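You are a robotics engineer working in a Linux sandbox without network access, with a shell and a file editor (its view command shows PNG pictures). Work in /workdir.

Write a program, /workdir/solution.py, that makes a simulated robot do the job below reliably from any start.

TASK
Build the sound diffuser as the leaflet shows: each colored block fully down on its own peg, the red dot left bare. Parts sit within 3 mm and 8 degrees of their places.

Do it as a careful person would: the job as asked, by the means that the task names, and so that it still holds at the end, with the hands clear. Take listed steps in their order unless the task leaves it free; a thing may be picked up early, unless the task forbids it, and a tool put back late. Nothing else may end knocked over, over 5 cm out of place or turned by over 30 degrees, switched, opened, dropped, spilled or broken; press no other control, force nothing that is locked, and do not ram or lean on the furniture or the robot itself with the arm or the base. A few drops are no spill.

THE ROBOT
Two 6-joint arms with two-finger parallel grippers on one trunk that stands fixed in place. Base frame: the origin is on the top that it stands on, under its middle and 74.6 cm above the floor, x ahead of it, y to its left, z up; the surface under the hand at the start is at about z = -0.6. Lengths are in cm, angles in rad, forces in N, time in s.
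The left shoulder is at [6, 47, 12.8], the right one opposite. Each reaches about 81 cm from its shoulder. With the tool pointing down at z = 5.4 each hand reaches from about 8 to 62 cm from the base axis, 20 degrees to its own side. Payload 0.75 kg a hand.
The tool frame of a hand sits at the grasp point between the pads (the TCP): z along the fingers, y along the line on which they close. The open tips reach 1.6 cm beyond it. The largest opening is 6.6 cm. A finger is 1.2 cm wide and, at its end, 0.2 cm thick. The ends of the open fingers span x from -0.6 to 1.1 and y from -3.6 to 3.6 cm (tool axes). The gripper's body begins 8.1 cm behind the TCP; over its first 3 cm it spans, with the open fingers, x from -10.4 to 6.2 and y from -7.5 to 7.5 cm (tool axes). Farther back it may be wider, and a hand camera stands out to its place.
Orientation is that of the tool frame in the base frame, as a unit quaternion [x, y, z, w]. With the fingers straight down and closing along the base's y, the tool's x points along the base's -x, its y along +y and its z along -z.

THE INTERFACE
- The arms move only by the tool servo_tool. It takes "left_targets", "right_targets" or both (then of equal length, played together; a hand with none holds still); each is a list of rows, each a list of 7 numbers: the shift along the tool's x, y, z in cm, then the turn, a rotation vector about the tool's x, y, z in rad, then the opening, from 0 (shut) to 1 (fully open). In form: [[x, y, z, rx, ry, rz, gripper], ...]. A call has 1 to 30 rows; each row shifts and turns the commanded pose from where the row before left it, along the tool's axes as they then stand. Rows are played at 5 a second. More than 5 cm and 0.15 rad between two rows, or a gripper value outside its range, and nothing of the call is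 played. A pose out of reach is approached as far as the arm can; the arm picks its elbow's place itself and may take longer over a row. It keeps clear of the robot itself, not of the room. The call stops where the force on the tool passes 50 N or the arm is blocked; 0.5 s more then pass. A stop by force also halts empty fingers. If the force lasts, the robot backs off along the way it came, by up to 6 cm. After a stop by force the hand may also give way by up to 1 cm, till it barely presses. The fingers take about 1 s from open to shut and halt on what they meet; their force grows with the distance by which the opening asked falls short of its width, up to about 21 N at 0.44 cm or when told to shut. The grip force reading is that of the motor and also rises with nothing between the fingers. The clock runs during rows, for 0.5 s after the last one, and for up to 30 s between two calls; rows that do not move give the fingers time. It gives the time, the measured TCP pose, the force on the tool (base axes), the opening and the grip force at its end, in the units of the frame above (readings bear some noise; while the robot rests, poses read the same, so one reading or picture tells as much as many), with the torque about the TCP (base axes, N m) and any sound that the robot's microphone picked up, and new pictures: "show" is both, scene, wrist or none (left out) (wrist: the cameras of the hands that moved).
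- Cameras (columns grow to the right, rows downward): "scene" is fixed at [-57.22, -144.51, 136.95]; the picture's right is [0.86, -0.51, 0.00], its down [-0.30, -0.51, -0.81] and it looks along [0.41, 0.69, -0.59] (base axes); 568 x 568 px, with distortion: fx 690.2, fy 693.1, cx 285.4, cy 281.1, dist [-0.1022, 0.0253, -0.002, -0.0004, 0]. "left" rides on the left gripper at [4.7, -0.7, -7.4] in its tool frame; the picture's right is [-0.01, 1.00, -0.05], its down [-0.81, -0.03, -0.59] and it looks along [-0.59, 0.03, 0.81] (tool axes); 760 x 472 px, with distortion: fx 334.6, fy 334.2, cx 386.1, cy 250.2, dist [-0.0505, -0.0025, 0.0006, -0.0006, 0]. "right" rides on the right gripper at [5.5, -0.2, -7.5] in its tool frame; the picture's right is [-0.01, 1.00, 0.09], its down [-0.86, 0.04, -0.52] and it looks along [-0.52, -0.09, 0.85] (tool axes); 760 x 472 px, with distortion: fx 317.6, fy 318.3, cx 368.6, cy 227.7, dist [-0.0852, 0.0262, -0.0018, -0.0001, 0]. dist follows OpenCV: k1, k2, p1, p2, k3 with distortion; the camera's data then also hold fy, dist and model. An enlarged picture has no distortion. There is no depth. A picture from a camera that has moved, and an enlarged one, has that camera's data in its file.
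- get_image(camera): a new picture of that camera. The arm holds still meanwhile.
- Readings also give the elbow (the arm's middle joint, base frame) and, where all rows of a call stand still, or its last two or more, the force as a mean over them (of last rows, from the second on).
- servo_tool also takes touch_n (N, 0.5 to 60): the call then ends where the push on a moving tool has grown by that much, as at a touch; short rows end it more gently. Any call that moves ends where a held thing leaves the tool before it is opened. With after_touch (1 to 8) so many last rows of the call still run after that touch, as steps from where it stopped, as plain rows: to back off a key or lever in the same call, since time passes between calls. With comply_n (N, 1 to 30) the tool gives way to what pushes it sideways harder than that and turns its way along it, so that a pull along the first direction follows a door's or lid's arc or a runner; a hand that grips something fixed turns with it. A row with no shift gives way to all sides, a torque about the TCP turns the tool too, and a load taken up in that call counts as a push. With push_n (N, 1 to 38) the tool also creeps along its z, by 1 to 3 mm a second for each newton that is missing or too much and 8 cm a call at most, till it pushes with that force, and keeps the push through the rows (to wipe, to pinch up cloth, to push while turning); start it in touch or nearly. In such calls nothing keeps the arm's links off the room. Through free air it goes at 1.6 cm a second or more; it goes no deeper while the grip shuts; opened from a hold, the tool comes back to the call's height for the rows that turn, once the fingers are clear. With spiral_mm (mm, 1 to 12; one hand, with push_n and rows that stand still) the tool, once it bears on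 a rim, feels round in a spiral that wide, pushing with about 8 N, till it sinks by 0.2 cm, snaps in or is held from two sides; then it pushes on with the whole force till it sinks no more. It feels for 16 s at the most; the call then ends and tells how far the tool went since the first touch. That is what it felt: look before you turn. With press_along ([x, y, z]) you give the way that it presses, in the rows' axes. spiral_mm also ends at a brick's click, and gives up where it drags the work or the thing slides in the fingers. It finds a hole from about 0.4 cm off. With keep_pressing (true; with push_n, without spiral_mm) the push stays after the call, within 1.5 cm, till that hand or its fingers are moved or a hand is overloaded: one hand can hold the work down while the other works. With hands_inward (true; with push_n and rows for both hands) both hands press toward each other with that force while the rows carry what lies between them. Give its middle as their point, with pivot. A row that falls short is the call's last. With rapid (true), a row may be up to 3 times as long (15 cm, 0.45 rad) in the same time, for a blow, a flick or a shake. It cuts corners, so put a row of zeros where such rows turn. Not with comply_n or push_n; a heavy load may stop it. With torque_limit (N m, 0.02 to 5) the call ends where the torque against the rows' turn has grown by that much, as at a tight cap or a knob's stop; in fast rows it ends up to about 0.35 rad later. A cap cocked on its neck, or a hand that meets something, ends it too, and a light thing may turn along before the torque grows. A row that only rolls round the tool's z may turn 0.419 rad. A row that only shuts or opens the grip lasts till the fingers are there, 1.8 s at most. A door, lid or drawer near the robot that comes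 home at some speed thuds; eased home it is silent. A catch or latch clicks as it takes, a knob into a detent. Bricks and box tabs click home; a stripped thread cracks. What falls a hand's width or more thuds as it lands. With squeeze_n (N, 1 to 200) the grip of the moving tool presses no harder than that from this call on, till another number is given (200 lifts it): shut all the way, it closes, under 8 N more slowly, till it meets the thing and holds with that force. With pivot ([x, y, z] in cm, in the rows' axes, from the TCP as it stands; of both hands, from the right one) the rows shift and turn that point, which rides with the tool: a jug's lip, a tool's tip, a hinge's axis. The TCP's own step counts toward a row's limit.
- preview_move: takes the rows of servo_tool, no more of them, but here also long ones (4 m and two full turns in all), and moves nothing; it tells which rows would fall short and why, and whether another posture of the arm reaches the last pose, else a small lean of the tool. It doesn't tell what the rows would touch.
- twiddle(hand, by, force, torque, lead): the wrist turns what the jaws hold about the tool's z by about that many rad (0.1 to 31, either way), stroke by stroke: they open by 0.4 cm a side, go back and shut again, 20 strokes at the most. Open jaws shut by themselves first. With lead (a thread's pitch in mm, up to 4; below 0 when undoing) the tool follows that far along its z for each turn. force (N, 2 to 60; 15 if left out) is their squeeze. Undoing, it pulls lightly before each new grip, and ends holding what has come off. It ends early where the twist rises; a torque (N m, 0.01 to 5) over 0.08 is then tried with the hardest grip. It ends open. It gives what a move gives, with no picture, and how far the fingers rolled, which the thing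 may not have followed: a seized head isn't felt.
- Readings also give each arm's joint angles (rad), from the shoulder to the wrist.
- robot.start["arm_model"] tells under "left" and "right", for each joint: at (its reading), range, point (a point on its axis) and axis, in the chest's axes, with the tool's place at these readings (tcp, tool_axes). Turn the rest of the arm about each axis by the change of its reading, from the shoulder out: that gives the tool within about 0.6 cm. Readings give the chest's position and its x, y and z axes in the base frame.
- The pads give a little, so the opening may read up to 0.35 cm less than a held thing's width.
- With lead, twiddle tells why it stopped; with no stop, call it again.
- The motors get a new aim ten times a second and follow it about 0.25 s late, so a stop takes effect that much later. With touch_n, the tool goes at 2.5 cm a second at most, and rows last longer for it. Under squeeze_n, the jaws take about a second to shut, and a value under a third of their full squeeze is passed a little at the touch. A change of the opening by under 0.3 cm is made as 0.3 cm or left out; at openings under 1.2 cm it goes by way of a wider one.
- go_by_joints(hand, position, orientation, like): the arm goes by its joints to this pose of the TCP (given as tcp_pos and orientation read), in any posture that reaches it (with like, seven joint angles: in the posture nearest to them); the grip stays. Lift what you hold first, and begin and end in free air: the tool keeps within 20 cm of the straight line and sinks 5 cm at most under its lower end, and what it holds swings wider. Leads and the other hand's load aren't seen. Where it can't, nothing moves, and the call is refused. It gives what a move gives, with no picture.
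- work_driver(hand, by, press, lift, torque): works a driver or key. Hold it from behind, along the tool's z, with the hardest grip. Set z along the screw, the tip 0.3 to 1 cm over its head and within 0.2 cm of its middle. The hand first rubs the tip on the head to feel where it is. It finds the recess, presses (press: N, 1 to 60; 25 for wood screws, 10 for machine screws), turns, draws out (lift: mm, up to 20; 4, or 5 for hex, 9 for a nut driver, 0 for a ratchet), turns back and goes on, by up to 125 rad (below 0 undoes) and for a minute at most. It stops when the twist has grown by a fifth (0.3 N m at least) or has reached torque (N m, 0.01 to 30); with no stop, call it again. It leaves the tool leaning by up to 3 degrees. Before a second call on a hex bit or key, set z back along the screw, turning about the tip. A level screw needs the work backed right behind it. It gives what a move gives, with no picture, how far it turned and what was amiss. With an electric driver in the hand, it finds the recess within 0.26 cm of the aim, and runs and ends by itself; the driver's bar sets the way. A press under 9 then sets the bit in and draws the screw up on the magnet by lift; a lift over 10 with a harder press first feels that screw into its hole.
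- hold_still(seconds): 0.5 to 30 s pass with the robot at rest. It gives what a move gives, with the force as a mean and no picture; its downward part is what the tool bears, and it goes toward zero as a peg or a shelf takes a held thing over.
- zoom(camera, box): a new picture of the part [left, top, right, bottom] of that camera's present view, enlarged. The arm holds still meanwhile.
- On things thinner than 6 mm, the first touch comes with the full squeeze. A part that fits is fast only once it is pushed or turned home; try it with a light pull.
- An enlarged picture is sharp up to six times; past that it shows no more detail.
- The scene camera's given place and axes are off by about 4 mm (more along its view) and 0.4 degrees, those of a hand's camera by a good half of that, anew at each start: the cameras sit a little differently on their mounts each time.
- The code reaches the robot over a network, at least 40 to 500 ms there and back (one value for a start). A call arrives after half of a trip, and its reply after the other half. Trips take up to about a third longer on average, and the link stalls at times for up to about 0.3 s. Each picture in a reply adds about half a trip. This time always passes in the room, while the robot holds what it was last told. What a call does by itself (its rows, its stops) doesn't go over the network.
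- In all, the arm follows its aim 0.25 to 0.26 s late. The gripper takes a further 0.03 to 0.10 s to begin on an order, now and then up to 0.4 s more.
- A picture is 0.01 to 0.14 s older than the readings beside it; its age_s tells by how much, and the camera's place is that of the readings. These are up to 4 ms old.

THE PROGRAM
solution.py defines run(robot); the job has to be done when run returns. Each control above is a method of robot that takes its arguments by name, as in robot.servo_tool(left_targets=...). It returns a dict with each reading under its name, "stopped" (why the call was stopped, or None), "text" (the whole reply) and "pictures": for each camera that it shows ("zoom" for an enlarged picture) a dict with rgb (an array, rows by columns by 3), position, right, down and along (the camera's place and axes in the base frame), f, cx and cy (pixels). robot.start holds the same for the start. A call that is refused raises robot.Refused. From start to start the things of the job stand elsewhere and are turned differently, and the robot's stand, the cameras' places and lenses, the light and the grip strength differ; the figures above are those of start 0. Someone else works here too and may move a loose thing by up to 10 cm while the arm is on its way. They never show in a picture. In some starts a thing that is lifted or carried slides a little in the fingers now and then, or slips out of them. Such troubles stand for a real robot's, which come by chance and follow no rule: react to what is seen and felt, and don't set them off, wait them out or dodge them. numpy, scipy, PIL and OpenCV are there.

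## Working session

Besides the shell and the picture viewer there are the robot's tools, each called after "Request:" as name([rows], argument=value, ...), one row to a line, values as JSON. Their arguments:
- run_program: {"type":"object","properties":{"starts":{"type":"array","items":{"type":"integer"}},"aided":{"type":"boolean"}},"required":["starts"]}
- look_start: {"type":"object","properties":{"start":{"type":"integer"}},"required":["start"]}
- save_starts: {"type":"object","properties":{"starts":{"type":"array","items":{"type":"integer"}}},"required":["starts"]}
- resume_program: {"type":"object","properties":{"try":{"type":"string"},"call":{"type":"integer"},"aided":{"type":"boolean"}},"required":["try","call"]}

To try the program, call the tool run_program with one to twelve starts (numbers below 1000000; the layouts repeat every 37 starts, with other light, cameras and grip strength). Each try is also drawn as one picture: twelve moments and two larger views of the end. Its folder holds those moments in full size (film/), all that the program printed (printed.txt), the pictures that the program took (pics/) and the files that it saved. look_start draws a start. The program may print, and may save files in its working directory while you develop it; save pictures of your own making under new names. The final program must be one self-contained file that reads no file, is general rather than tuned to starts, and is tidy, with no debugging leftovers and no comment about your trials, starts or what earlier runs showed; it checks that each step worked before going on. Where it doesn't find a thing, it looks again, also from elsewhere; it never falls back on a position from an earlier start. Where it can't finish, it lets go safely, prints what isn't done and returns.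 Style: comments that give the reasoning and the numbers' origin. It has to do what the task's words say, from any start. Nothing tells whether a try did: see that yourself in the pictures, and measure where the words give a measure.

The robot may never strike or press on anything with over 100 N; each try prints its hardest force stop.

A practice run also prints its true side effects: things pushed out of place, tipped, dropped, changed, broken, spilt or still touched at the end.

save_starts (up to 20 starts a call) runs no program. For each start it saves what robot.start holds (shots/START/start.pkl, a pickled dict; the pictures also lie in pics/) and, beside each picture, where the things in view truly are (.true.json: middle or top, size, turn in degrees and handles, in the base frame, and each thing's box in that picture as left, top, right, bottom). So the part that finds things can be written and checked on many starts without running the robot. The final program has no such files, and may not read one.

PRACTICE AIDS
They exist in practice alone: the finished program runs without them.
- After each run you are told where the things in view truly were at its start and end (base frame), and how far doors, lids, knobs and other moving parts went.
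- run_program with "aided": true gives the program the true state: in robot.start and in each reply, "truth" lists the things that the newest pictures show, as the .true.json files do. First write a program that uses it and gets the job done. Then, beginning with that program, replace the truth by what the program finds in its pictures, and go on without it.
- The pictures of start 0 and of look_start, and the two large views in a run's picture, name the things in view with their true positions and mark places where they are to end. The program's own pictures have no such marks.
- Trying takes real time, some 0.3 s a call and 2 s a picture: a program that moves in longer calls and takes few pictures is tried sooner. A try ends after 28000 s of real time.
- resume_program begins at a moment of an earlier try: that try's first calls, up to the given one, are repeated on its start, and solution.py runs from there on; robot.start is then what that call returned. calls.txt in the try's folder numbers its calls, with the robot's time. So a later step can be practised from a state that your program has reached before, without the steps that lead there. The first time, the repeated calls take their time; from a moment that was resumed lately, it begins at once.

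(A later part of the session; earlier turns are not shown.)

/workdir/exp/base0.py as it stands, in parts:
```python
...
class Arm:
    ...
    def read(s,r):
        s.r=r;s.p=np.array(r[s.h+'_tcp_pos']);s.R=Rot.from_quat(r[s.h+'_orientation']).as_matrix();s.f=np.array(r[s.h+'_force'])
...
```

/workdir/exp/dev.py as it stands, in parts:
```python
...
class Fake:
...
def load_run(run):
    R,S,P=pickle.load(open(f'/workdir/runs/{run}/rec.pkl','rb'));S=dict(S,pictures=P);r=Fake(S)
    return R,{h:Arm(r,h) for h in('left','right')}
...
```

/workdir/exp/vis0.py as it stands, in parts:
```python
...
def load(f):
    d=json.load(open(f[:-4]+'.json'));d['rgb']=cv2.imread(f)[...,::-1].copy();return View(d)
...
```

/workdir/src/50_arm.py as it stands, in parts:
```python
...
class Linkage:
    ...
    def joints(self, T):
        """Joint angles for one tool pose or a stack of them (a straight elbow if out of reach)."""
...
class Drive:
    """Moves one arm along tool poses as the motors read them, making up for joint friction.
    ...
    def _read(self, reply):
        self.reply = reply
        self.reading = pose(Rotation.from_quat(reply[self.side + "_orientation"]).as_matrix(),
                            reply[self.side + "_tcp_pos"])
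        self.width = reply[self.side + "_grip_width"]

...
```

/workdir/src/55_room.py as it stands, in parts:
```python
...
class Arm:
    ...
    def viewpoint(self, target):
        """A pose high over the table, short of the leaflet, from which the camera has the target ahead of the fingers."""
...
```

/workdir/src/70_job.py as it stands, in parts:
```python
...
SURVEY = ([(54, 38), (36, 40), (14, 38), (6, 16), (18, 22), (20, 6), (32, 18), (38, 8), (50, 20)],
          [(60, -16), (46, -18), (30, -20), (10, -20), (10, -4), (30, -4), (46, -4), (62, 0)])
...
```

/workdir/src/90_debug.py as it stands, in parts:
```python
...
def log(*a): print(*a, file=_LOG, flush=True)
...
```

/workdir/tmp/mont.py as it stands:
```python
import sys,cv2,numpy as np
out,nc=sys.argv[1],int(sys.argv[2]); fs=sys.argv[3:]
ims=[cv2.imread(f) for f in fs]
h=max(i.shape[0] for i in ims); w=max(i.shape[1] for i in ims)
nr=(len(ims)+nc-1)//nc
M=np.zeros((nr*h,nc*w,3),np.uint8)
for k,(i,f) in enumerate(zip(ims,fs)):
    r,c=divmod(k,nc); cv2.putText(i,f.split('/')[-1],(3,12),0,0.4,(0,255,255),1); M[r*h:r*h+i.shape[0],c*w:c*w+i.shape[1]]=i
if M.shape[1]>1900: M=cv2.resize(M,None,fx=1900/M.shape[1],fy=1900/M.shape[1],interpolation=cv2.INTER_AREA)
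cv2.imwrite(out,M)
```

```bash
cd /workdir && cat src/60_plan.py src/70_job.py src/90_debug.py
```

```text
# ---------------------------------------------------------------- choosing grips

# One block carried by one arm: its pose in the tool's axes, where it starts and ends, and the peg there, if any.
Move = namedtuple("Move", "cost arm block hold start goal cell")
NO_MOVE = Move(np.inf, *[None] * 6)
QUARTERS = np.array([pose(quarter * np.pi / 2 * UP) for quarter in range(4)])
DETOUR = 9.0                       # the cost at which setting a block down on the way is the better choice


def grip_at(height, lean):
    """A block's pose in tool axes when the pads are that high on it and the tool leans by so many degrees."""
    return inverse(pose(DOWNWARD, height * UP) @ pose((0, np.radians(lean), 0)) @ pose(at=-PADS))


def holds(block, scale):
    """Ways to hold a block between two of its sides, as its poses in tool axes, and what each costs.

    The tool leans about the closing line. Up to 30 degrees that brings the camera over the block,
    so that it sees both block and peg; leaning the other way hides the peg from it.
    """
    height, ways = HEIGHT[block.kind] * scale, []
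    upright = block.T[2, 2] > 0.95
    for lean in range(-40, 51, 10) if upright else range(-175, 180, 15):
        # Neighbours on the panel are 2.3 cm lower at least, which leaves room for the shallower grip.
        for depth in (1.5, 2.2) if abs(lean) < 60 else (height / 2, height - 1.8):
            cost = np.interp(lean, (-90, -40, 0, 10, 30, 50, 90), (1, 4, 0.2, 0, 0.3, 1.5, 1))
            ways.append((grip_at(height - depth, lean), cost + 0.3 * (depth < 2)))
    return tuple(np.array(part) for part in zip(*ways))


def station_costs(world, arm, T, grips, rise, ignore, shut=False):
    """For each grip and quarter turn, the cost of having a block at T and `rise` above it; infinite if impossible."""
    tools = (T @ QUARTERS @ np.linalg.inv(grips)[:, None]).reshape(-1, 4, 4)
    margin = np.minimum(*(arm.linkage.margin(shift(z=z) @ tools, arm.eye.offsets) for z in (0, rise)))
    costs, fit = np.full(len(tools), np.inf), margin > 0.05
    if fit.any():
        points = hand_points(0 if shut else BLOCK * world.scale + FINGER_GAP)
        known, clutter = clearances(world, arm.linkage, tools[fit], points, ignore)
        costs[fit] = (np.where(known > 0.15, 4 * np.maximum(1.2 - known, 0) ** 2, np.inf)
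                      + 1.5 * np.maximum(2 - clutter, 0) + 10 * np.maximum(0.25 - margin[fit], 0))
    return costs.reshape(-1, 4)


def entry_height(world, cell):
    """How high over its seat a block has to come in to pass over the pegs and its neighbours."""
    neighbours = [HEIGHT[block.kind] for block in world.in_state("seated") if abs(np.subtract(block.cell, cell)).max() == 1]
    return max(neighbours, default=PEG_HEIGHT) * world.scale + 0.8


def best_moves(world, arms, block, goals, ignore=()):
    """For each goal (pose, peg or None), the cheapest Move that takes the block there in one grip."""
    grips, grip_costs = holds(block, world.scale)
    moves, ignore = [NO_MOVE] * len(goals), [block, *ignore]
    # After a failure, chance favours another grip than the last one.
    random = np.random.default_rng(block.failures)
    for arm in arms:
        taking = station_costs(world, arm, block.T, grips, 4.5, ignore) + grip_costs[:, None]
        taking += random.uniform(0, min(block.failures, 3), taking.shape)
        usable = np.isfinite(taking.min(1))
        for i, (goal, cell) in enumerate(goals if usable.any() else []):
            rise = entry_height(world, cell) + 1 if cell else 4.5
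            putting = station_costs(world, arm, goal, grips[usable], rise, ignore)
            costs = taking[usable].min(1) + putting.min(1)
            k = costs.argmin()
            if costs[k] < moves[i].cost:
                moves[i] = Move(costs[k], arm, block, grips[usable][k], block.T @ QUARTERS[taking[usable][k].argmin()],
                                goal @ QUARTERS[putting[k].argmin()], cell)
    return moves


def free_places(world, block, count=8):
    """Places on the table with room for that block and the fingers, the nearest to both arms first."""
    places = np.moveaxis(np.mgrid[10:52:2, -24:44:2, 0:1], 0, -1).reshape(-1, 3) + (world.table + 2) * UP
    boxes = world.fixtures + [body.box(world.scale) for body in world.bodies() if body is not block]
    room = np.min([box_distance(places, *box) for box in boxes], axis=0)
    room = np.minimum(room, ndimage.map_coordinates(world.clutter, (places - CLUTTER_ORIGIN).T, order=1, mode="nearest"))
    chosen = []
    for i in np.argsort(norm((places[:, :2] - (22, 0)) * (0.6, 1), axis=1) - 3 * np.minimum(room, 8)):
        if room[i] > 4.5 and all(norm(places[i] - other) > 5 for other, _ in chosen):
            chosen.append((places[i], room[i]))
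    return [(place - 2 * UP, room) for place, room in chosen[:count]]


def resting_poses(world, block, or_lying):
    """Poses in which the block can be set down on the table."""
    half, poses = block.box(world.scale)[1], []
    for place, room in free_places(world, block):
        poses += [pose(turn * UP, place) for turn in (0, np.pi / 4)]
        if or_lying and room > half[2] + 2:
            poses += [pose(turn * UP, place + half[0] * UP) @ pose((0, np.pi / 2, 0)) @ shift(z=-half[2])
                      for turn in np.arange(6) * np.pi / 3]
    return poses


def detour(world, arms, block, seats):
    """A Move that sets the block down where, and how, it is nearer to getting onto one of the seats."""
    options = []
    for move in best_moves(world, arms, block, [(goal, None) for goal in resting_poses(world, block, block.T[2, 2] < 0.5)]):
        if move.arm:
            onward = min(then.cost for then in best_moves(world, arms, Body(block.kind, move.goal), seats, [block]))
            if move.goal[2, 2] > block.T[2, 2] + 0.4:       # standing it more upright is progress in itself
                onward = min(onward, (3 - move.goal[2, 2]) * DETOUR)
            options.append(move._replace(cost=move.cost + onward))
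    return min(options, key=lambda move: move.cost, default=NO_MOVE)


def make_way(world, arms, block):
    """A Move that takes the nearest loose neighbour away from a block that the hand can't get at."""
    def distance(point):
        return norm((point - block.middle(world.scale))[:2])

    others = [other for other in world.in_state("loose", "askew") if 0 < distance(other.middle(world.scale)) < 15]
    for other in sorted(others, key=lambda other: distance(other.middle(world.scale)) - other.middle(world.scale)[2]):
        goals = [(pose(at=place), None) for place, _ in free_places(world, other, 16) if distance(place) > 16]
        move = min(best_moves(world, arms, other, goals), key=lambda move: move.cost, default=NO_MOVE)
        if move.arm:
            return move
    return NO_MOVE


def next_move(world, arms, blocks, cells):
    """What to do next to get these blocks of one colour onto those pegs."""
    seats = [(world.seat(cell), cell) for cell in cells]
    table = [best_moves(world, arms, block, seats) for block in blocks]
    # Blocks and pegs are paired all at once, so that no block is left with a peg that its arm can't reach.
    pairings = ([row[i] for row, i in zip(table, order)] for order in itertools.permutations(range(len(cells))))
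    moves = min(pairings, key=lambda moves: sum(min(move.cost, 2 * DETOUR) for move in moves))
    # A block that lies askew may be in the others' way, so it goes first.
    ranked = sorted(zip(blocks, moves), key=lambda pair: (pair[0].failures // 3, pair[0].state != "askew", pair[1].cost))
    for block, move in ranked:
        if move.cost > DETOUR:
            other = detour(world, arms, block, seats)
            move = other if other.cost + 4 < move.cost else move
        if move.arm:
            return move
    return min((make_way(world, arms, block) for block in blocks), key=lambda move: move.cost)


def onward_move(world, arm, cells):
    """Where to take the block that an arm already holds: onto one of the pegs, or else back to the table."""
    for goals in ([(world.seat(cell), cell) for cell in cells], [(goal, None) for goal in resting_poses(world, arm.load, True)]):
        moves = []
        for goal, cell in goals:
            rise = entry_height(world, cell) + 1 if cell else 4.5
            costs = station_costs(world, arm, goal, arm.hold[None], rise, [arm.load])[0] + DETOUR * (goal[2, 2] < 0.5)
            moves.append(Move(costs.min(), arm, arm.load, arm.hold, arm.load.T, goal @ QUARTERS[costs.argmin()], cell))
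        move = min(moves, key=lambda move: move.cost, default=NO_MOVE)
        if move.cost < np.inf:
            return move
    return NO_MOVE


def pressing_pose(world, arms, block):
    """The arm, and the tool's pose, that put the shut finger tips on the top of a block when that is fully down."""
    leans, seat, best = np.arange(-50, 51, 10), world.seat(block.cell), (np.inf, None, None)
    grips = np.array([grip_at(HEIGHT[block.kind] * world.scale + 0.5 * abs(np.sin(np.radians(lean))), lean) for lean in leans])
    for arm in arms:
        costs = station_costs(world, arm, seat, grips, 4, [block], shut=True) + abs(leans[:, None] - 10) / 20
        k, quarter = np.unravel_index(costs.argmin(), costs.shape)
        if costs.min() < best[0]:
            best = costs.min(), arm, seat @ QUARTERS[quarter] @ inverse(grips[k])
    return best[1:]
# ---------------------------------------------------------------- the job

# Points of the table that each hand looks at in turn. The views overlap and cover all that the arms reach.
SURVEY = ([(54, 38), (36, 40), (14, 38), (6, 16), (18, 22), (20, 6), (32, 18), (38, 8), (50, 20)],
          [(60, -16), (46, -18), (30, -20), (10, -20), (10, -4), (30, -4), (46, -4), (62, 0)])


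class GiveUp(Exception):
    """The job cannot be carried further."""


class Job:
    def __init__(self, robot):
        self.arms = [Arm(robot, side) for side in ("left", "right")]
        self.world, self.plan = None, {}
        self.focus = np.zeros(3)       # where the work was last going on

    # ---- looking

    def survey(self):
        """Map the table and read the leaflet, looking again from other places if either fails."""
        for arm in self.arms:
            arm.go(shift(z=max(arm.rest[2, 3] - arm.tool[2, 3], 0)) @ arm.tool)
            arm.play(swing(arm.linkage, arm.drive.reading, arm.rest))
        views = []
        for aside in ((0, 0), (5, -4), (-4, 5)):
            for arm, targets in zip(self.arms, SURVEY):
                own = []
                for target in targets:
                    arm.play(swing(arm.linkage, arm.drive.reading, arm.viewpoint(np.add(target, aside))))
                    own.append(arm.eye.view())
                arm.play(swing(arm.linkage, arm.drive.reading, arm.rest))
                if arm.eye.white is None:
                    arm.eye.set_up(own)
                for view in own:
                    view.prepare()
                views += own
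            world, placed = map_table(views)
            leaflet = world and read_leaflet(placed, world.table)
            if leaflet:
                self.world, self.plan, world.fixtures = world, leaflet[0], [leaflet[1]] + POST
                world.clutter = map_clutter(world, placed)
                return
        raise GiveUp("the leaflet's chart could not be read" if world else "the panel was not found")

    def look(self, arm):
        """Take a picture, and fit to it the block in the hand, the hand's pose and the things around."""
        view = arm.eye.view()
        view.prepare()
        if arm.load:
            arm.hold = fit_hold(view, arm.load.kind, arm.hold, self.world.scale)
            arm.load.T = view.tool @ arm.hold
        locate(self.world, view)
        if arm.load:
            arm.load.T = view.tool @ arm.hold
        return view

    def confirm(self, view, body):
        if denied(self.world, view, body):
            raise Mishap(f"the {body.kind} part is not where it was")

    def take_stock(self):
        """Find out anew where things are: round the last place of work and, while any is missing, farther off."""
        world, views = self.world, []
        near = [self.focus[:2] + aside for aside in ((-5, -5), (5, 5), (6, -8), (-6, 8))]
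        far = sorted(SURVEY[0] + SURVEY[1], key=lambda target: norm(target - self.focus[:2]))
        for target in near + far:
            arm = min(self.arms, key=lambda arm: (arm.load is not None, norm(arm.linkage.shoulder[:2] - target)))
            self.use(arm)
            arm.drive.set_opening(FULL_OPENING)
            arm.travel(world, arm.viewpoint(target))
            views.append(self.look(arm))
            if len(views) > 1 and revise(world, views):
                return

    # ---- handling

    def use(self, arm):
        for other in self.arms:
            if other is not arm and norm(difference(other.rest, other.tool)[:3]) > 3:
                other.travel(self.world, other.rest)

    def check_grip(self, arm):
        """The jaws shut further once a block has slipped out. Where it went, only pictures can tell."""
        if abs(arm.drive.width - BLOCK * self.world.scale) > 0.7:
            self.world.blocks.remove(arm.load)
            self.focus, arm.load = arm.tool[:3, 3], None
            raise Mishap("the block is not in the fingers")

    def take(self, move):
        arm, block, world = move.arm, move.block, self.world
        self.focus = block.middle(world.scale)

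        def grasp(rise=0.0):
            return shift(z=rise) @ nearest_quarter(block.T, move.start) @ inverse(move.hold)

        self.use(arm)
        arm.drive.set_opening(BLOCK * world.scale + FINGER_GAP)
        # Things may have been moved: look from above the tallest of them, and again from just over the block.
        arm.travel(world, ascent(arm.linkage, grasp(7), world.table + 15)[0])
        self.confirm(self.look(arm), block)
        arm.settle(grasp(3.5))
        self.confirm(self.look(arm), block)
        arm.settle(grasp(3.5))
        arm.settle(grasp())
        arm.drive.set_opening(0)
        arm.load, arm.hold, block.state = block, inverse(arm.tool) @ nearest_quarter(block.T, move.start), "held"
        self.check_grip(arm)
        arm.go(shift(z=1.2) @ arm.tool)
        self.check_grip(arm)
        self.look(arm)

    def line_up(self, move, rise):
        """Bring the held block to that height over its seat, by pictures that show both."""
        arm, world = move.arm, self.world
        for _ in range(5):
            arm.settle(shift(z=rise) @ world.seat(move.cell, move.goal) @ inverse(arm.hold), speed=5.0)
            off = self.offset(move) - np.r_[rise * UP, 0, 0, 0]
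            # The peg's chamfer takes up about 2.5 mm; half of that is left for the way down.
            if norm(off[:2]) < 0.12 and abs(off[2]) < 0.3 and norm(off[3:]) < 0.025:
                return
        if norm(off[:2]) > 0.25 or norm(off[3:]) > 0.05:
            raise Mishap("the block could not be lined up")

    def offset(self, move):
        """How the held block lies against its seat, from a new picture."""
        self.check_grip(move.arm)
        self.confirm(self.look(move.arm), self.world.panel)
        return difference(move.block.T, self.world.seat(move.cell, move.goal))

    def let_go(self, arm, T):
        block, arm.load = arm.load, None
        block.T, block.state = T, "loose" if T[2, 2] > 0.95 else "askew"
        arm.drive.set_opening(BLOCK * self.world.scale + FINGER_GAP)
        arm.go(shift(z=3.5) @ arm.tool)

    def set_down(self, move):
        """Stand the held block on the table."""
        arm, self.focus = move.arm, move.goal[:3, 3]
        arm.travel(self.world, shift(z=2.5) @ move.goal @ inverse(arm.hold))
        for rise in (0.8, -0.15):
            self.check_grip(arm)
            self.look(arm)
            arm.go(shift(z=rise) @ move.goal @ inverse(arm.hold), speed=3.0)
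        self.let_go(arm, move.goal)

    def insert(self, move):
        """Push the held block home on its peg."""
        arm, block, world, self.focus = move.arm, move.block, self.world, move.goal[:3, 3]
        entry, peg = entry_height(world, move.cell), PEG_HEIGHT * world.scale

        def tool_at(rise):
            return shift(z=rise) @ world.seat(move.cell, move.goal) @ inverse(arm.hold)

        arm.travel(world, tool_at(entry + 1))
        self.line_up(move, entry)
        if entry > peg + 1:
            # The gap to its neighbours is 3 mm; the arm's drift is corrected above each one's top.
            for rise in np.arange(entry, peg + 2, -2.5 * world.scale)[1:]:
                arm.settle(tool_at(rise), speed=5.0)
            self.line_up(move, peg + 0.6)
        arm.go(tool_at(peg - 0.45), speed=2.5)
        off = self.offset(move)
        if norm(off[:2]) > 0.25 or norm(off[3:]) > 0.06:
            raise Mishap("the hole has missed the peg")
        arm.push_down(tool_at(0)[2, 3])
        self.check_grip(arm)
        self.let_go(arm, world.seat(move.cell, move.goal))
        block.state, block.cell = "seated", move.cell
        self.see_home(arm, block)

    def see_home(self, arm, block):
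        """Measure how high a block stands on its peg, and press on its top until it is fully down."""
        world = self.world
        for _ in range(3):
            # While it is being measured, the block must not serve as a landmark.
            world.blocks.remove(block)
            proud = standing_proud(world, self.look(arm), block)
            if proud is None:
                raise Mishap("the block has not stayed on its peg")
            world.blocks.append(block)
            if proud < 0.13:
                return
            arm, T = pressing_pose(world, self.arms, block)
            if not arm:
                break
            self.use(arm)
            arm.drive.set_opening(0)
            arm.travel(world, shift(z=proud + 1.5) @ T)
            arm.settle(shift(z=proud + 0.3) @ T, speed=3.0)
            arm.push_down(T[2, 3] - 0.15)
            arm.go(shift(z=2.5) @ T)
            arm.drive.set_opening(FULL_OPENING)
        print(f"The {block.kind} block on peg {block.cell} may not be fully down.")

    # ---- the whole

    def open_cells(self, colour):
        filled = [block.cell for block in self.world.in_state("seated")]
        return [cell for cell in PEG_CELLS if self.plan[cell] == colour and cell not in filled]

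    def step(self):
        """Move one block. Returns False when none is left to move."""
        world = self.world
        colour = next((colour for colour in HEIGHT if self.open_cells(colour)), None)
        if colour is None:
            return False
        holder = next((arm for arm in self.arms if arm.load), None)
        if holder:
            move = onward_move(world, holder, self.open_cells(colour) if holder.load.kind == colour else [])
        else:
            blocks = [block for block in world.in_state("loose", "askew") if block.kind == colour]
            move = next_move(world, self.arms, blocks, self.open_cells(colour)) if blocks else NO_MOVE
        if not move.arm:
            raise GiveUp(f"no {colour} block can be got to its peg")
        if not holder:
            self.take(move)
        (self.insert if move.cell else self.set_down)(move)
        return True

    def build(self):
        self.survey()
        troubled = any(self.world.missing(colour) for colour in COUNT)
        for _ in range(6):
            try:
                if troubled:
                    self.take_stock()
                while self.step():
                    pass
                return
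            except Mishap as mishap:
                print("Looking again:", mishap)
                troubled = True


def run(robot):
    job = Job(robot)
    try:
        job.build()
    except GiveUp as reason:
        print("Not finished:", reason)
    job.use(None)
# ---------------------------------------------------------------- DEBUG LAYER (never in the final file)
import pickle, time, os
np.set_printoptions(precision=2, suppress=True, linewidth=170)
_LOG = open('trace.txt', 'w'); _N = [0]; _K = np.r_[1, 1, 1, 57.3, 57.3, 57.3]; _REC = []
def log(*a): print(*a, file=_LOG, flush=True)
def _wrap(owner, name, after, before=None):
    f = getattr(owner, name)
    def g(*a, **k):
        b = before(*a, **k) if before else None
        try: r = f(*a, **k)
        except Mishap as e: log('  !!', name, e); raise
        if after: after(r, b, *a, **k)
        return r
    setattr(owner, name, g)
_vi = View.__init__
def _vinit(s, picture, *a):
    _vi(s, picture, *a); s.n = _N[0]; _N[0] += 1
    s.meta = {k: v for k, v in picture.items() if k != 'rgb'}
    cv2.imwrite('v%03d.jpg' % s.n, np.asarray(picture['rgb'])[..., ::-1], [cv2.IMWRITE_JPEG_QUALITY, 97, cv2.IMWRITE_JPEG_SAMPLING_FACTOR, cv2.IMWRITE_JPEG_SAMPLING_FACTOR_444])
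    _REC.append(dict(meta=s.meta, reading=s.reading, opening=s.opening, side=s.eye.drive.side))
View.__init__ = _vinit
def _state(w): return [(b.kind, b.T, b.state, b.cell) for b in w.bodies()]
def _blook(job, arm): return arm.hold, arm.tool, _state(job.world), (arm.eye.state, arm.eye.covariance, arm.eye.offsets, arm.eye.posture)
def _alook(v, b, job, arm):
    w = job.world; t = min(w.blocks, key=lambda c: norm((c.middle(w.scale) - v.tool[:3, 3])[:2]))
    ev = lambda c: '%s %d/%.2f/%.2f' % (c.kind[0], *evidence(v, c, w.bodies(), w.scale))
    s = '  v%d t%.0f agr %d/%.2f %s %s d%s' % (v.n, arm.drive.reply['time'], *agreement(w, v), ev(w.panel), ev(t), difference(v.tool, b[1])[:3])
    if arm.load:
        s += ' dh%s' % (difference(arm.hold, b[0]) * _K)
        m = getattr(job, 'mv', None)
        if m and m.cell:
            off = difference(arm.load.T, w.seat(m.cell, m.goal)) * _K
            if norm(off[:2]) < 3: s += ' off%s' % off
    log(' '.join(s.split()))
    _REC[v.n].update(tool=v.tool, hold0=b[0], hold=arm.hold, before=b[2], eye=b[3], after=_state(w), mount=arm.eye.mount, white=arm.eye.white, scale=w.scale)
_wrap(Job, 'look', _alook, _blook)
def _bmove(job, m):
    job.mv = m
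    log('MOVE', m.arm.drive.side, m.block.kind, m.block.state, m.start[:3, 3].round(1), '->', m.cell, m.goal[:3, 3].round(1), 'lean %.0f cost %.1f w %.2f' % (np.degrees(np.arctan2(m.hold[0, 2], -m.hold[2, 2])), m.cost, m.arm.drive.width))
_wrap(Job, 'take', None, _bmove)
def _bput(job, m):
    if m is not getattr(job, 'mv', None): _bmove(job, m)
_wrap(Job, 'insert', None, _bput); _wrap(Job, 'set_down', None, _bput)
_P = []
_wrap(Drive, 'bear_down', lambda r, b, d, line, f: _P.append((d.reading, d.lead(), d.reply[d.side + '_force'][2], r)))
def _apush(r, b, arm, h):
    d = arm.drive; w = d._give() * d.STIFFNESS; D = np.array([difference(p[0], b[0]) for p in _P])
    log('  push', *['%.2f/%.0f/%.0f' % (arm.eye.true_pose(p[0])[2, 3] - h, (p[1] - b[1]) @ w / (d._give() @ w), p[2]) for p in _P], 'drift %.2f %.1f' % (norm(D[:, :2], axis=1).max(), 57 * norm(D[:, 3:], axis=1).max()), _P[-1][3] or ''); _P.clear()
_wrap(Arm, 'push_down', _apush, lambda arm, h: (arm.drive.reading, arm.drive.lead()))
_sp = standing_proud
def standing_proud(*a):
    r = _sp(*a); log('  proud', r and round(r, 2)); return r
def _aw(r, b, job, *a):
    w = job.world
    log('WORLD s %.3f' % w.scale, *['%s%s%s' % (c.kind[0], c.state[0], c.middle(w.scale).round(1)) for c in w.bodies() if c.state != 'seated'], 'missing', [w.missing(c) for c in COUNT])
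    pickle.dump((w.fixtures, w.clutter.astype(np.float16)), open('room.pkl', 'wb'))
_wrap(Job, 'survey', _aw); _wrap(Job, 'take_stock', _aw, lambda job, *a: log('STOCK', job.focus))
_run = run
def run(robot):
    t = time.time()
    try: _run(robot)
    finally:
        pickle.dump((_REC, {k: v for k, v in robot.start.items() if k != 'pictures'}, {c: {k: v for k, v in p.items() if k != 'rgb'} for c, p in robot.start['pictures'].items()}), open('rec.pkl', 'wb'))
        print('views', _N[0], 'real %.0f cpu %.0f' % (time.time() - t, time.process_time()))
```

```bash
cd /workdir; cat exp/dev.py; cat tmp/show.py; ls runs | tail -20; sed -n 36,80p runs/012_start1/trace.txt | cut -c1-250
```

```text
import glob,pickle,json,time,sys
for f in sorted(glob.glob('/workdir/src/[0-8]*.py')): exec(compile(open(f).read(),f,'exec'))
np.set_printoptions(precision=2,suppress=True,linewidth=170)
def truth(st):
    th={}
    for c in ['scene','left','right']:
        for t in json.load(open(f'/workdir/shots/{st%37}/pics/000_{c}.true.json'))['things']: th[(t['name'],tuple(t['centre']))]=t
    th=[t for t in th.values() if 'block' in t['name'] or 'panel' in t['name']];p=[t for t in th if 'panel' in t['name']][0]
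    w=World();s=w.scale=p['size'][0]/19.8;z0=np.mean([t['centre'][2]-HEIGHT[t['name'].split()[0]]*s/2 for t in th if t is not p])
    w.panel=Body('panel',pose((0,0,np.radians(p['yaw'])),(*p['centre'][:2],z0)));w.blocks=[Body(t['name'].split()[0],pose((0,0,np.radians(t['yaw'])),(*t['centre'][:2],z0))) for t in th if t is not p]
    return w
class Fake:
    def __init__(s,start): s.start=start
def load_survey(st):
    L=pickle.load(open(f'/workdir/runs/008_start{st}/log.pkl','rb'));r=Fake(L[0]);V=[]
    for h in('left','right'):
        d=Drive(r,h);e=Eye(d,L[0]['pictures'][h]);own=[]
        for rep in L[1:]:
            if h in rep['pictures']: d._read(rep);own.append(View(rep['pictures'][h],d.reading,d.width,e))
        e.set_up(own)
        for v in own: v.prepare()
        V+=own
    return V
def draw(v,bodies,scale,z=1):
    im=cv2.resize(v.image[...,::-1].astype(np.uint8),None,fx=z,fy=z)
    if bodies:
        for p in visible_edges(v,bodies,bodies,scale,4)[2]: cv2.circle(im,tuple(np.round((p+.5)*z-.5).astype(int)),1 if z>1 else 0,(0,255,0),-1)
    return im
def mont(ims,nc,f='/workdir/tmp/a.png',W=1800):
    ims=ims+[ims[0]*0]*(-len(ims)%nc);M=np.vstack([np.hstack(ims[i:i+nc]) for i in range(0,len(ims),nc)])
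    if M.shape[1]>W: M=cv2.resize(M,None,fx=W/M.shape[1],fy=W/M.shape[1],interpolation=cv2.INTER_AREA)
    cv2.imwrite(f,M)
def mapped(st):
    """views with fitted poses and the true world brought into the fitted frame"""
    import os
    V=load_survey(st);f=f'/workdir/tmp/map{st}.pkl'
    if not os.path.exists(f):
        w,_=map_table(V)
        pickle.dump((w.scale,[(b.kind,b.T) for b in w.bodies()],[v.tool for v in V]),open(f,'wb'))
    s,B,T=pickle.load(open(f,'rb'));w=World();w.scale=s;B=[Body(*b) for b in B];w.panel,w.blocks=B[0],B[1:]
    for v,t in zip(V,T): v.tool=t
    return w,V
def load_run(run):
    R,S,P=pickle.load(open(f'/workdir/runs/{run}/rec.pkl','rb'));S=dict(S,pictures=P);r=Fake(S)
    return R,{h:Arm(r,h) for h in('left','right')}
def load_view(run,n,when='after',cache={}):
    if run not in cache: cache[run]=load_run(run)
    R,A=cache[run];r=R[n];a=A[r['side']];e=a.eye;k=r if 'mount' in r else [x for x in R if 'mount' in x and x['side']==r['side']][0]
    e.mount,e.white=k['mount'],k['white'];e.state,e.covariance,e.offsets,e.posture=k['eye']
    v=View(dict(r['meta'],rgb=cv2.imread(f'/workdir/runs/{run}/v{n:03d}.jpg')[...,::-1]),r['reading'],r['opening'],e);v.prepare();v.rec=r;v.arm=a
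    if when=='after' and 'tool' in r: v.tool=r['tool']
    w=World();w.scale=k['scale'];B=[]
    for kind,T,state,cell in k[when]: b=Body(kind,T,state);b.cell=cell;B.append(b)
    w.panel,w.blocks=B[0],B[1:];w.fixtures,w.clutter=pickle.load(open(f'/workdir/runs/{run}/room.pkl','rb'));w.clutter=w.clutter.astype(float)
    return w,v
exec(open('exp/dev.py').read())
ims=[]
for n in sys.argv[2:]:
    w,v=load_view(sys.argv[1],int(n.rstrip('r')));im=draw(v,[] if n[-1]=='r' else w.bodies(),w.scale);cv2.putText(im,n,(5,20),0,.7,(0,255,255),2);ims.append(im)
mont(ims,min(2,len(ims)) if len(ims)<5 else 3,W=1900)
006_start1
006_start9
007_start1
008_start1
008_start17
008_start18
008_start21
008_start33
008_start4
008_start5
008_start6
008_start8
008_start9
009_start4
010_start4
011_start4
012_start1
012_start18
012_start4
012_start6
  proud 0.05
MOVE left cream loose [ 15.1 -13.2  -1. ] -> (0, 0) [40.5 14.9  1. ] lean 20 cost 1.6 w 5.04
v43 t268 agr 164/0.92 p 90/0.94/1.00 c 34/1.00/1.00 d[ 0.01 -0.03 -0.05]
v44 t273 agr 56/0.96 p 11/0.82/nan c 45/1.00/1.00 d[ 0. 0.01 -0.07]
  !! take the arm was held up
STOCK [ 15.09 -13.24   0.63]
v45 t296 agr 378/0.90 p 169/0.89/1.00 c 25/0.80/1.00 d[0.02 0.01 0.04]
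v46 t301 agr 435/0.94 p 113/0.96/1.00 c 30/0.83/1.00 d[-0.01 -0.06 0.04]
WORLD s 0.935 pl[33.6  9.9 -0. ] cl[ 15.1 -13.2   0.6] ol[40.1 -5.1  1.8] ol[31.6 -7.9  1.8] ol[19.  14.5  1.8] ol[ 33.2 -17.4   1.8] tl[50.4  3.   3. ] tl[49.2 26.   3. ] tl[53.6 39.3  3. ] tl[42.5 32.7  3. ] bl[48.  -7.2  4.1] bl[38.8 23.7  4.1] bl
MOVE left cream loose [ 15.1 -13.2  -1. ] -> (0, 0) [40.5 14.9  1. ] lean 20 cost 1.6 w 5.04
v47 t320 agr 186/0.91 p 99/0.94/1.00 c 34/1.00/1.00 d[0.04 0.02 0.02]
  !! take the arm was held up
STOCK [ 15.14 -13.21   0.63]
v48 t340 agr 377/0.92 p 169/0.85/1.00 c 25/0.84/1.00 d[ 0.04 0.02 -0. ]
v49 t345 agr 433/0.91 p 112/0.97/1.00 c 30/0.83/1.00 d[-0.01 -0.01 0.02]
WORLD s 0.935 pl[33.6  9.9 -0. ] cl[ 15.1 -13.2   0.6] ol[40.1 -5.2  1.8] ol[31.6 -7.9  1.8] ol[19.  14.5  1.8] ol[ 33.2 -17.4   1.8] tl[50.4  3.   3. ] tl[49.2 26.   3. ] tl[53.6 39.3  3. ] tl[42.5 32.7  3. ] bl[48.  -7.2  4.1] bl[38.8 23.7  4.1] bl
MOVE left cream loose [ 15.1 -13.2  -1. ] -> (0, 0) [40.5 14.9  1. ] lean 20 cost 1.6 w 5.04
v50 t364 agr 173/0.94 p 95/0.95/1.00 c 34/1.00/1.00 d[ 0.03 0.03 -0.01]
  !! take the arm was held up
STOCK [ 15.14 -13.22   0.63]
v51 t385 agr 368/0.91 p 169/0.83/1.00 c 26/0.85/1.00 d[ 0.04 0.01 -0.02]
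v52 t390 agr 440/0.93 p 117/0.96/1.00 c 30/0.83/1.00 d[-0.01 -0.02 0.03]
WORLD s 0.935 pl[33.6  9.8 -0. ] cl[ 15.1 -13.2   0.6] ol[40.1 -5.1  1.8] ol[31.6 -7.9  1.8] ol[19.  14.5  1.8] ol[ 33.2 -17.4   1.8] tl[50.4  3.   3. ] tl[49.2 26.   3. ] tl[53.6 39.3  3. ] tl[42.5 32.7  3. ] bl[48.  -7.2  4.1] bl[38.8 23.7  4.1] bl
MOVE left cream loose [ 15.1 -13.2  -1. ] -> (0, 0) [40.5 14.9  1. ] lean 20 cost 1.6 w 5.04
v53 t408 agr 174/0.93 p 95/0.95/1.00 c 34/1.00/1.00 d[ 0.03 0.04 -0.03]
v54 t413 agr 57/0.95 p 13/0.85/nan c 44/1.00/1.00 d[ 0.01 -0. -0.04]
  !! take the arm was held up
STOCK [ 15.14 -13.21   0.63]
v55 t440 agr 348/0.91 p 170/0.88/1.00 c 26/0.00/1.00 d[ 0. -0.01 -0. ]
v56 t445 agr 407/0.93 p 114/0.97/1.00 c 30/0.00/1.00 d[-0.03 -0. 0.02]
WORLD s 0.935 pl[33.6  9.9 -0. ] ch[ 15.1 -13.2   0.6] ol[40.1 -5.1  1.8] ol[31.6 -7.9  1.8] ol[19.  14.5  1.8] ol[ 33.2 -17.4   1.8] tl[50.4  3.   3. ] tl[49.2 26.   3. ] tl[53.6 39.3  3. ] tl[42.5 32.7  3. ] bl[48.  -7.2  4.1] bl[38.8 23.7  4.1] bl
MOVE left cream held [ 15.1 -13.2  -1. ] -> (0, 0) [40.5 14.9  1. ] lean 20 cost 2.4 w 3.67
v57 t458 agr 638/0.92 p 216/0.93/1.00 c 43/1.00/1.00 d[-0.02 0.07 0.1 ] dh[ 0.1 0.05 -0.04 0.19 0.14 0.16] off[ 0.04 -0. 2.1 0.21 -0.06 -0.05]
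v58 t460 agr 608/0.93 p 235/0.89/1.00 c 43/1.00/1.00 d[-0.04 0.05 0.02] dh[ 0. -0. -0.01 0.08 -0.07 -0.06] off[-0.08 0.08 0.8 0.25 0.02 -0.03]
  push 0.76/5/8 0.23/6/8 0.03/8/12 -0.06/10/17 -0.07/13/20 drift 0.21 1.1 
v59 t469 agr 704/0.88 p 264/0.76/1.00 b 71/0.96/nan d[-0.04 0.02 0.01]
  proud -0.0
MOVE left orange loose [31.6 -7.9 -1. ] -> (1, 1) [35.8 11.7  1. ] lean 10 cost 0.0 w 5.08
  !! take no clear way
STOCK [31.56 -7.94  1.8 ]
v60 t492 agr 556/0.88 p 144/0.92/0.95 o 32/0.94/1.00 d[0.01 0. 0.02]
v61 t497 agr 524/0.90 p 120/0.93/1.00 o 35/0.83/1.00 d[-0.05 -0.02 0.02]
WORLD s 0.935 pl[33.5 10.  -0. ] ol[40.1 -5.1  1.8] ol[31.6 -7.9  1.8] ol[19.  14.5  1.8] ol[ 33.2 -17.4   1.8] tl[50.4  3.   3. ] tl[49.1 25.9  3. ] tl[53.6 39.2  3. ] tl[42.5 32.6  3. ] bl[48.  -7.2  4.1] bl[38.9 23.7  4.1] bl[ 54.3 -21.3   4.1] mi
MOVE left orange loose [31.6 -7.9 -1. ] -> (1, 1) [35.7 11.7  1. ] lean 10 cost 0.0 w 5.08
  !! take no clear way
```

View /workdir/start0/pics/000_scene.png

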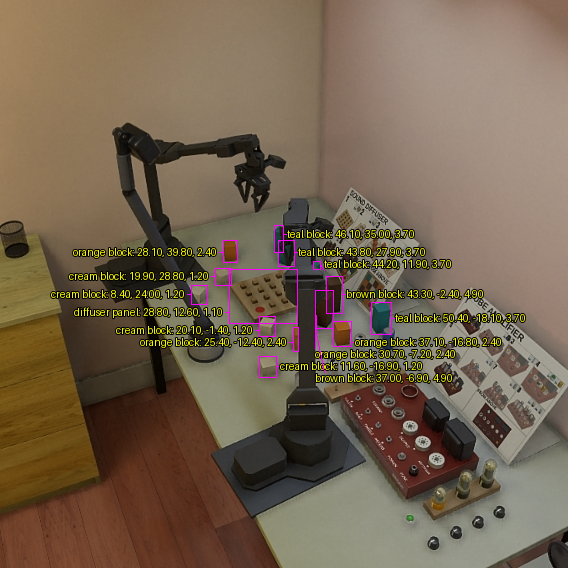

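```bash
cd /workdir && ls runs/012_start6 runs/012_start6/film; cat runs/012_start6/calls.txt | cut -c1-250 | tail; tail -5 runs/012_start6/printed.txt | cut -c1-400; python3 - <<'P'
exec(open('exp/dev.py').read())
R,A=load_run('012_start6')
a=A['left']
print(a.linkage.limits)
for side,T in zip(('left','right'),SURVEY):
    a=A[side]
    for t in T:
        v=a.viewpoint(t);print(side,t,v[:3,3],a.linkage.joints(v))
print(a.linkage.joints(a.rest))
P
```

```text
runs/012_start6:
calls.txt
film
film.png
pics
printed.txt
rec.pkl
solution.py
trace.txt
v000.jpg
v001.jpg

runs/012_start6/film:
00_0s.png
01_0s.png
02_6s.png
03_6s.png
04_6s.png
05_12s.png
06_12s.png
07_21s.png
08_21s.png
09_21s.png
10_21s.png
11_21s.png
1 2.2 s servo_tool
2 6.4 s servo_tool
3 7.9 s servo_tool
4 11.5 s servo_tool
5 13.9 s servo_tool
6 13.9 s get_image
7 15.8 s servo_tool
8 15.9 s get_image
9 21.1 s servo_tool
    arm.play(swing(arm.linkage, arm.drive.reading, arm.viewpoint(np.add(target, aside))))
    ~~~~~~~~^^^^^^^^^^^^^^^^^^^^^^^^^^^^^^^^^^^^^^^^^^^^^^^^^^^^^^^^^^^^^^^^^^^^^^^^^^^^^
  File "solution.py", line 1288, in play
    raise Mishap(stopped)
<run_path>.Mishap: stopped in row 23 (left hand): the arm was blocked (upper arm on something outside); the commanded pose is now the measured one
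[[-3.05  3.05]
 [-1.62  1.42]
 [ 0.15  2.91]
 [-3.05  3.05]
 [ 0.15  2.2 ]
 [-3.05  3.05]]
left (54, 38) [41.06 38.06 32.1 ] [-0.32  0.13  1.16  0.12  1.68 -0.01]
left (36, 40) [34.01 40.12 30.58] [-0.25  0.07  1.27  0.02  1.93  0.  ]
left (14, 38) [19.72 35.56 31.09] [-0.75 -0.33  1.58  0.05  1.93  2.46]
left (6, 16) [14.19 16.52 31.3 ] [-1.26  0.16  1.14 -0.07  1.95  1.29]
left (18, 22) [19.96 21.78 30.22] [-1.04  0.13  1.22 -0.04  2.01  0.01]
left (20, 6) [16.91  6.74 30.14] [-1.43  0.45  0.82  0.28  1.88  1.28]
left (32, 18) [30.   17.84 30.5 ] [-0.91  0.41  0.85  0.07  2.03  0.01]
left (38, 8) [30.71 10.09 30.24] [-1.14  0.45  0.84  0.36  1.75  1.25]
left (50, 20) [40.54 19.9  31.43] [-0.76  0.54  0.62  0.22  1.95  0.03]
right (60, -16) [ 41.99 -15.6   31.82] [ 0.88  0.6   0.55 -0.41  1.83 -0.06]
right (46, -18) [ 39.98 -17.67  30.31] [ 0.77  0.66  0.46 -0.16  2.06 -0.03]
right (30, -20) [ 27.93 -19.63  29.82] [ 0.93  0.29  1.02 -0.06  1.97  0.  ]
right (10, -20) [ 17.98 -19.58  29.5 ] [ 1.03  0.21  1.18  0.23  2.07 -0.02]
right (10, -4) [19.72 -6.76 28.97] [1.02 0.53 0.8  0.52 1.94 1.32]
right (30, -4) [28.35 -8.87 29.83] [0.94 0.45 0.81 0.22 1.77 1.25]
right (46, -4) [35.54 -9.21 31.26] [ 0.98  0.66  0.43 -0.18  1.92 -0.04]
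right (62, 0) [35.79 -7.88 33.  ] [ 1.12  0.52  0.69 -0.5   1.64 -0.04]
[-0.19 -0.17  1.57  0.    1.74 -0.19]
```

```bash
cd /workdir && python3 - <<'P'
import cv2,numpy as np
ims=[cv2.resize(cv2.imread(f)[40:380,20:360],None,fx=2.5,fy=2.5,interpolation=cv2.INTER_CUBIC) for f in ('runs/012_start6/film/05_12s.png','runs/012_start6/film/11_21s.png')]
cv2.imwrite('tmp/a.png',np.clip((np.hstack(ims)/255.)**.6*255,0,255).astype(np.uint8))
P
python3 - <<'P'
exec(open('/workdir/exp/dev.py').read())
for st in (6,18):
  L=pickle.load(open(f'/workdir/runs/008_start{st}/log.pkl','rb'));d=Drive(Fake(L[0]),'left')
  for rep in L[1:]:
    if 'left' in rep['pictures']: d._read(rep);print(d.reading[:3,3],d.linkage.joints(d.reading),rep['left_elbow'])
  break
print(L[0]['arm_model']['left'])
P
```

```text
[41.09 37.39 31.95] [-0.34  0.13  1.16  0.13  1.67 -0.03] [9.69, 45.7, 43.11]
[34.08 39.86 30.42] [-0.26  0.07  1.27  0.02  1.92 -0.  ] [8.09, 46.38, 43.3]
[21.23 33.1  30.41] [-0.84 -0.08  1.45  0.12  2.1   1.21] [4.39, 48.9, 43.3]
[13.66 16.66 30.7 ] [-1.29  0.15  1.17 -0.06  1.93  1.27] [7.22, 42.69, 43.11]
[19.92 21.48 29.98] [-1.04  0.13  1.23 -0.05  2.    0.01] [8.0, 43.5, 43.09]
[16.61  6.95 29.78] [-1.44  0.43  0.85  0.28  1.87  1.27] [7.69, 34.3, 40.61]
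[30.2  17.42 29.94] [-0.91  0.43  0.84  0.06  2.03  0.01] [13.7, 37.1, 40.69]
[30.39 10.21 30.03] [-1.14  0.43  0.87  0.36  1.72  1.24] [11.18, 35.5, 40.62]
[40.6  19.79 31.21] [-0.75  0.54  0.63  0.21  1.94  0.03] [17.39, 36.32, 39.11]
{'at': [0.95173, 0.51225, 0.0, 0.90565, 0.00052, 1.74306, 0.94527], 'range': [[-3.05433, 3.05433], [-1.81514, 1.22173], [0.0, 0.0], [0.03491, 3.10669], [-3.05433, 3.05433], [-1.8326, 2.19911], [-3.05433, 3.05433]], 'point': [[6.0, 47.0, -4.8], [6.0, 47.0, 0.0], [6.0, 47.0, 0.0], [17.55, 30.8, 23.23], [29.02, 14.7, 26.28], [34.75, 6.65, 27.8], [34.63, 6.81, 17.33]], 'axis': [[0.0, 0.0, -1.0], [0.8144, 0.5803, 0.0], [0.0, 0.0, 0.0], [0.8144, 0.5803, 0.0], [-0.5736, 0.8049, -0.1523], [0.8144, 0.5803, -0.0006], [0.0117, -0.0155, 0.9998]], 'slides': [False, False, False, False, False, False, False], 'tcp': [34.53, 6.96, 7.83], 'tool_axes': [[-0.9999, 0.0055, 0.011], [0.0057, 0.9999, 0.0154], [-0.011, 0.0155, -0.9998]]}
```

View /workdir/tmp/a.png

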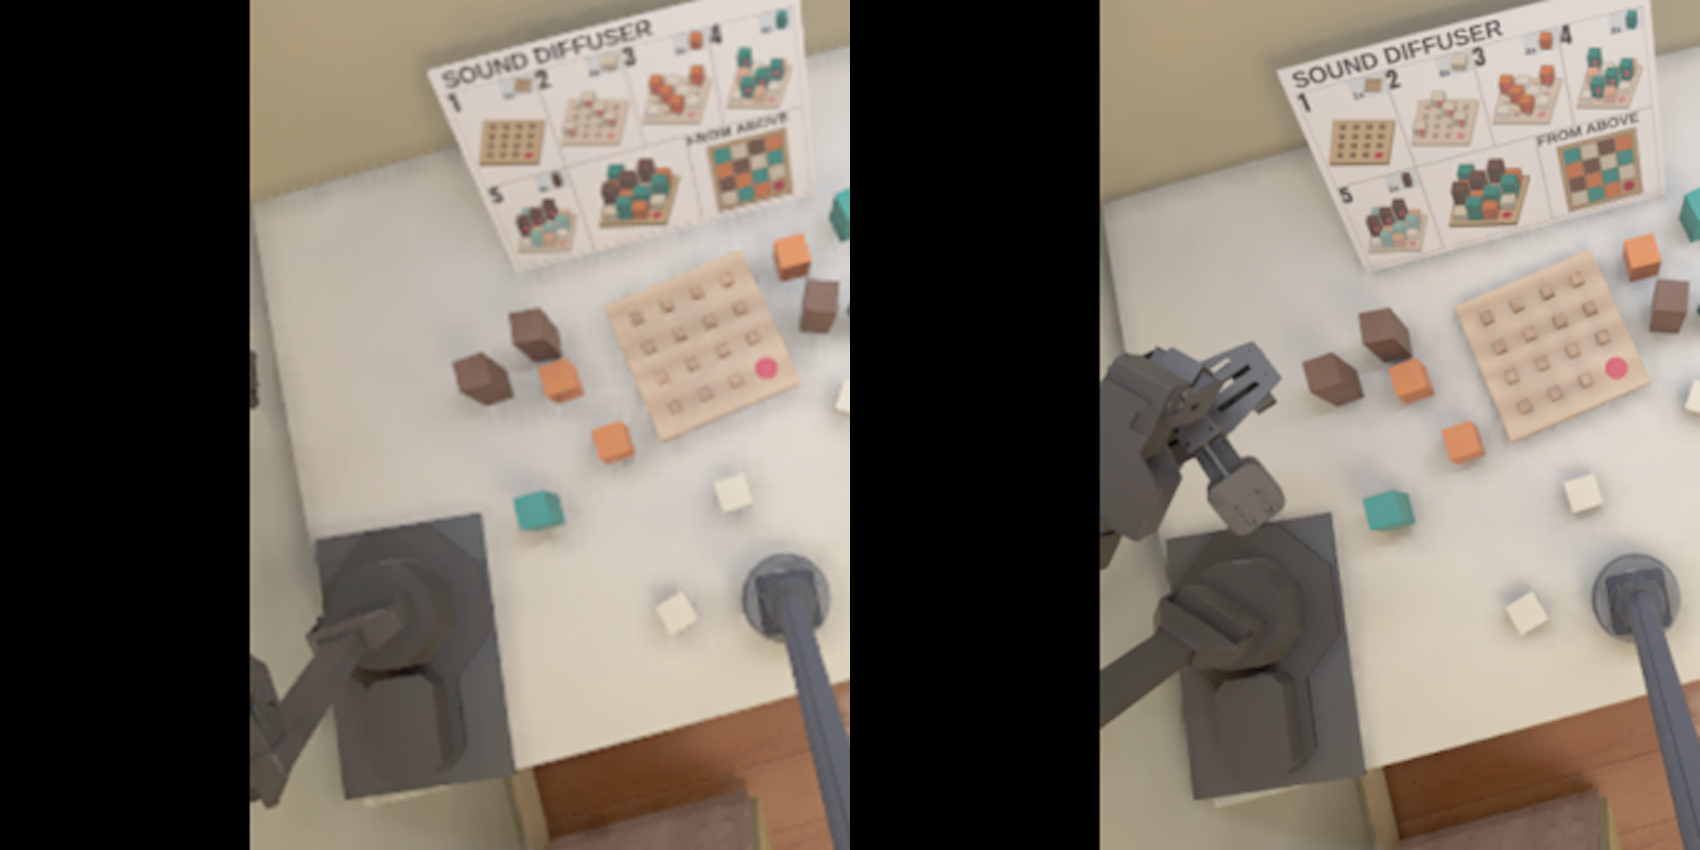

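```bash
cd /workdir && python3 tmp/mont.py tmp/a.png 3 shots/6/pics/000_scene.png shots/18/pics/000_scene.png runs/012_start6/film/11_21s.png 2>&1 | tail -1; ls runs/012_start6/pics | head; python3 - <<'P'
import json
for st in (6,18):
    d=json.load(open(f'/workdir/shots/{st}/pics/000_scene.true.json'))
    print([(t['name'],t['centre'],t['size']) for t in d['things'] if 'block' not in t['name']][:30]); print([k for k in d])
P
```

```text
000_left.json
000_left.png
000_right.json
000_right.png
000_scene.json
000_scene.png
008_left.json
008_left.png
010_left.json
010_left.png
[('diffuser panel', [33.2, 5.1, 0.8], [19.2, 19.2, 3.2])]
['time_s', 'things']
[('diffuser panel', [39.0, 4.9, 1.4], [18.3, 18.3, 3.1])]
['time_s', 'things']
```

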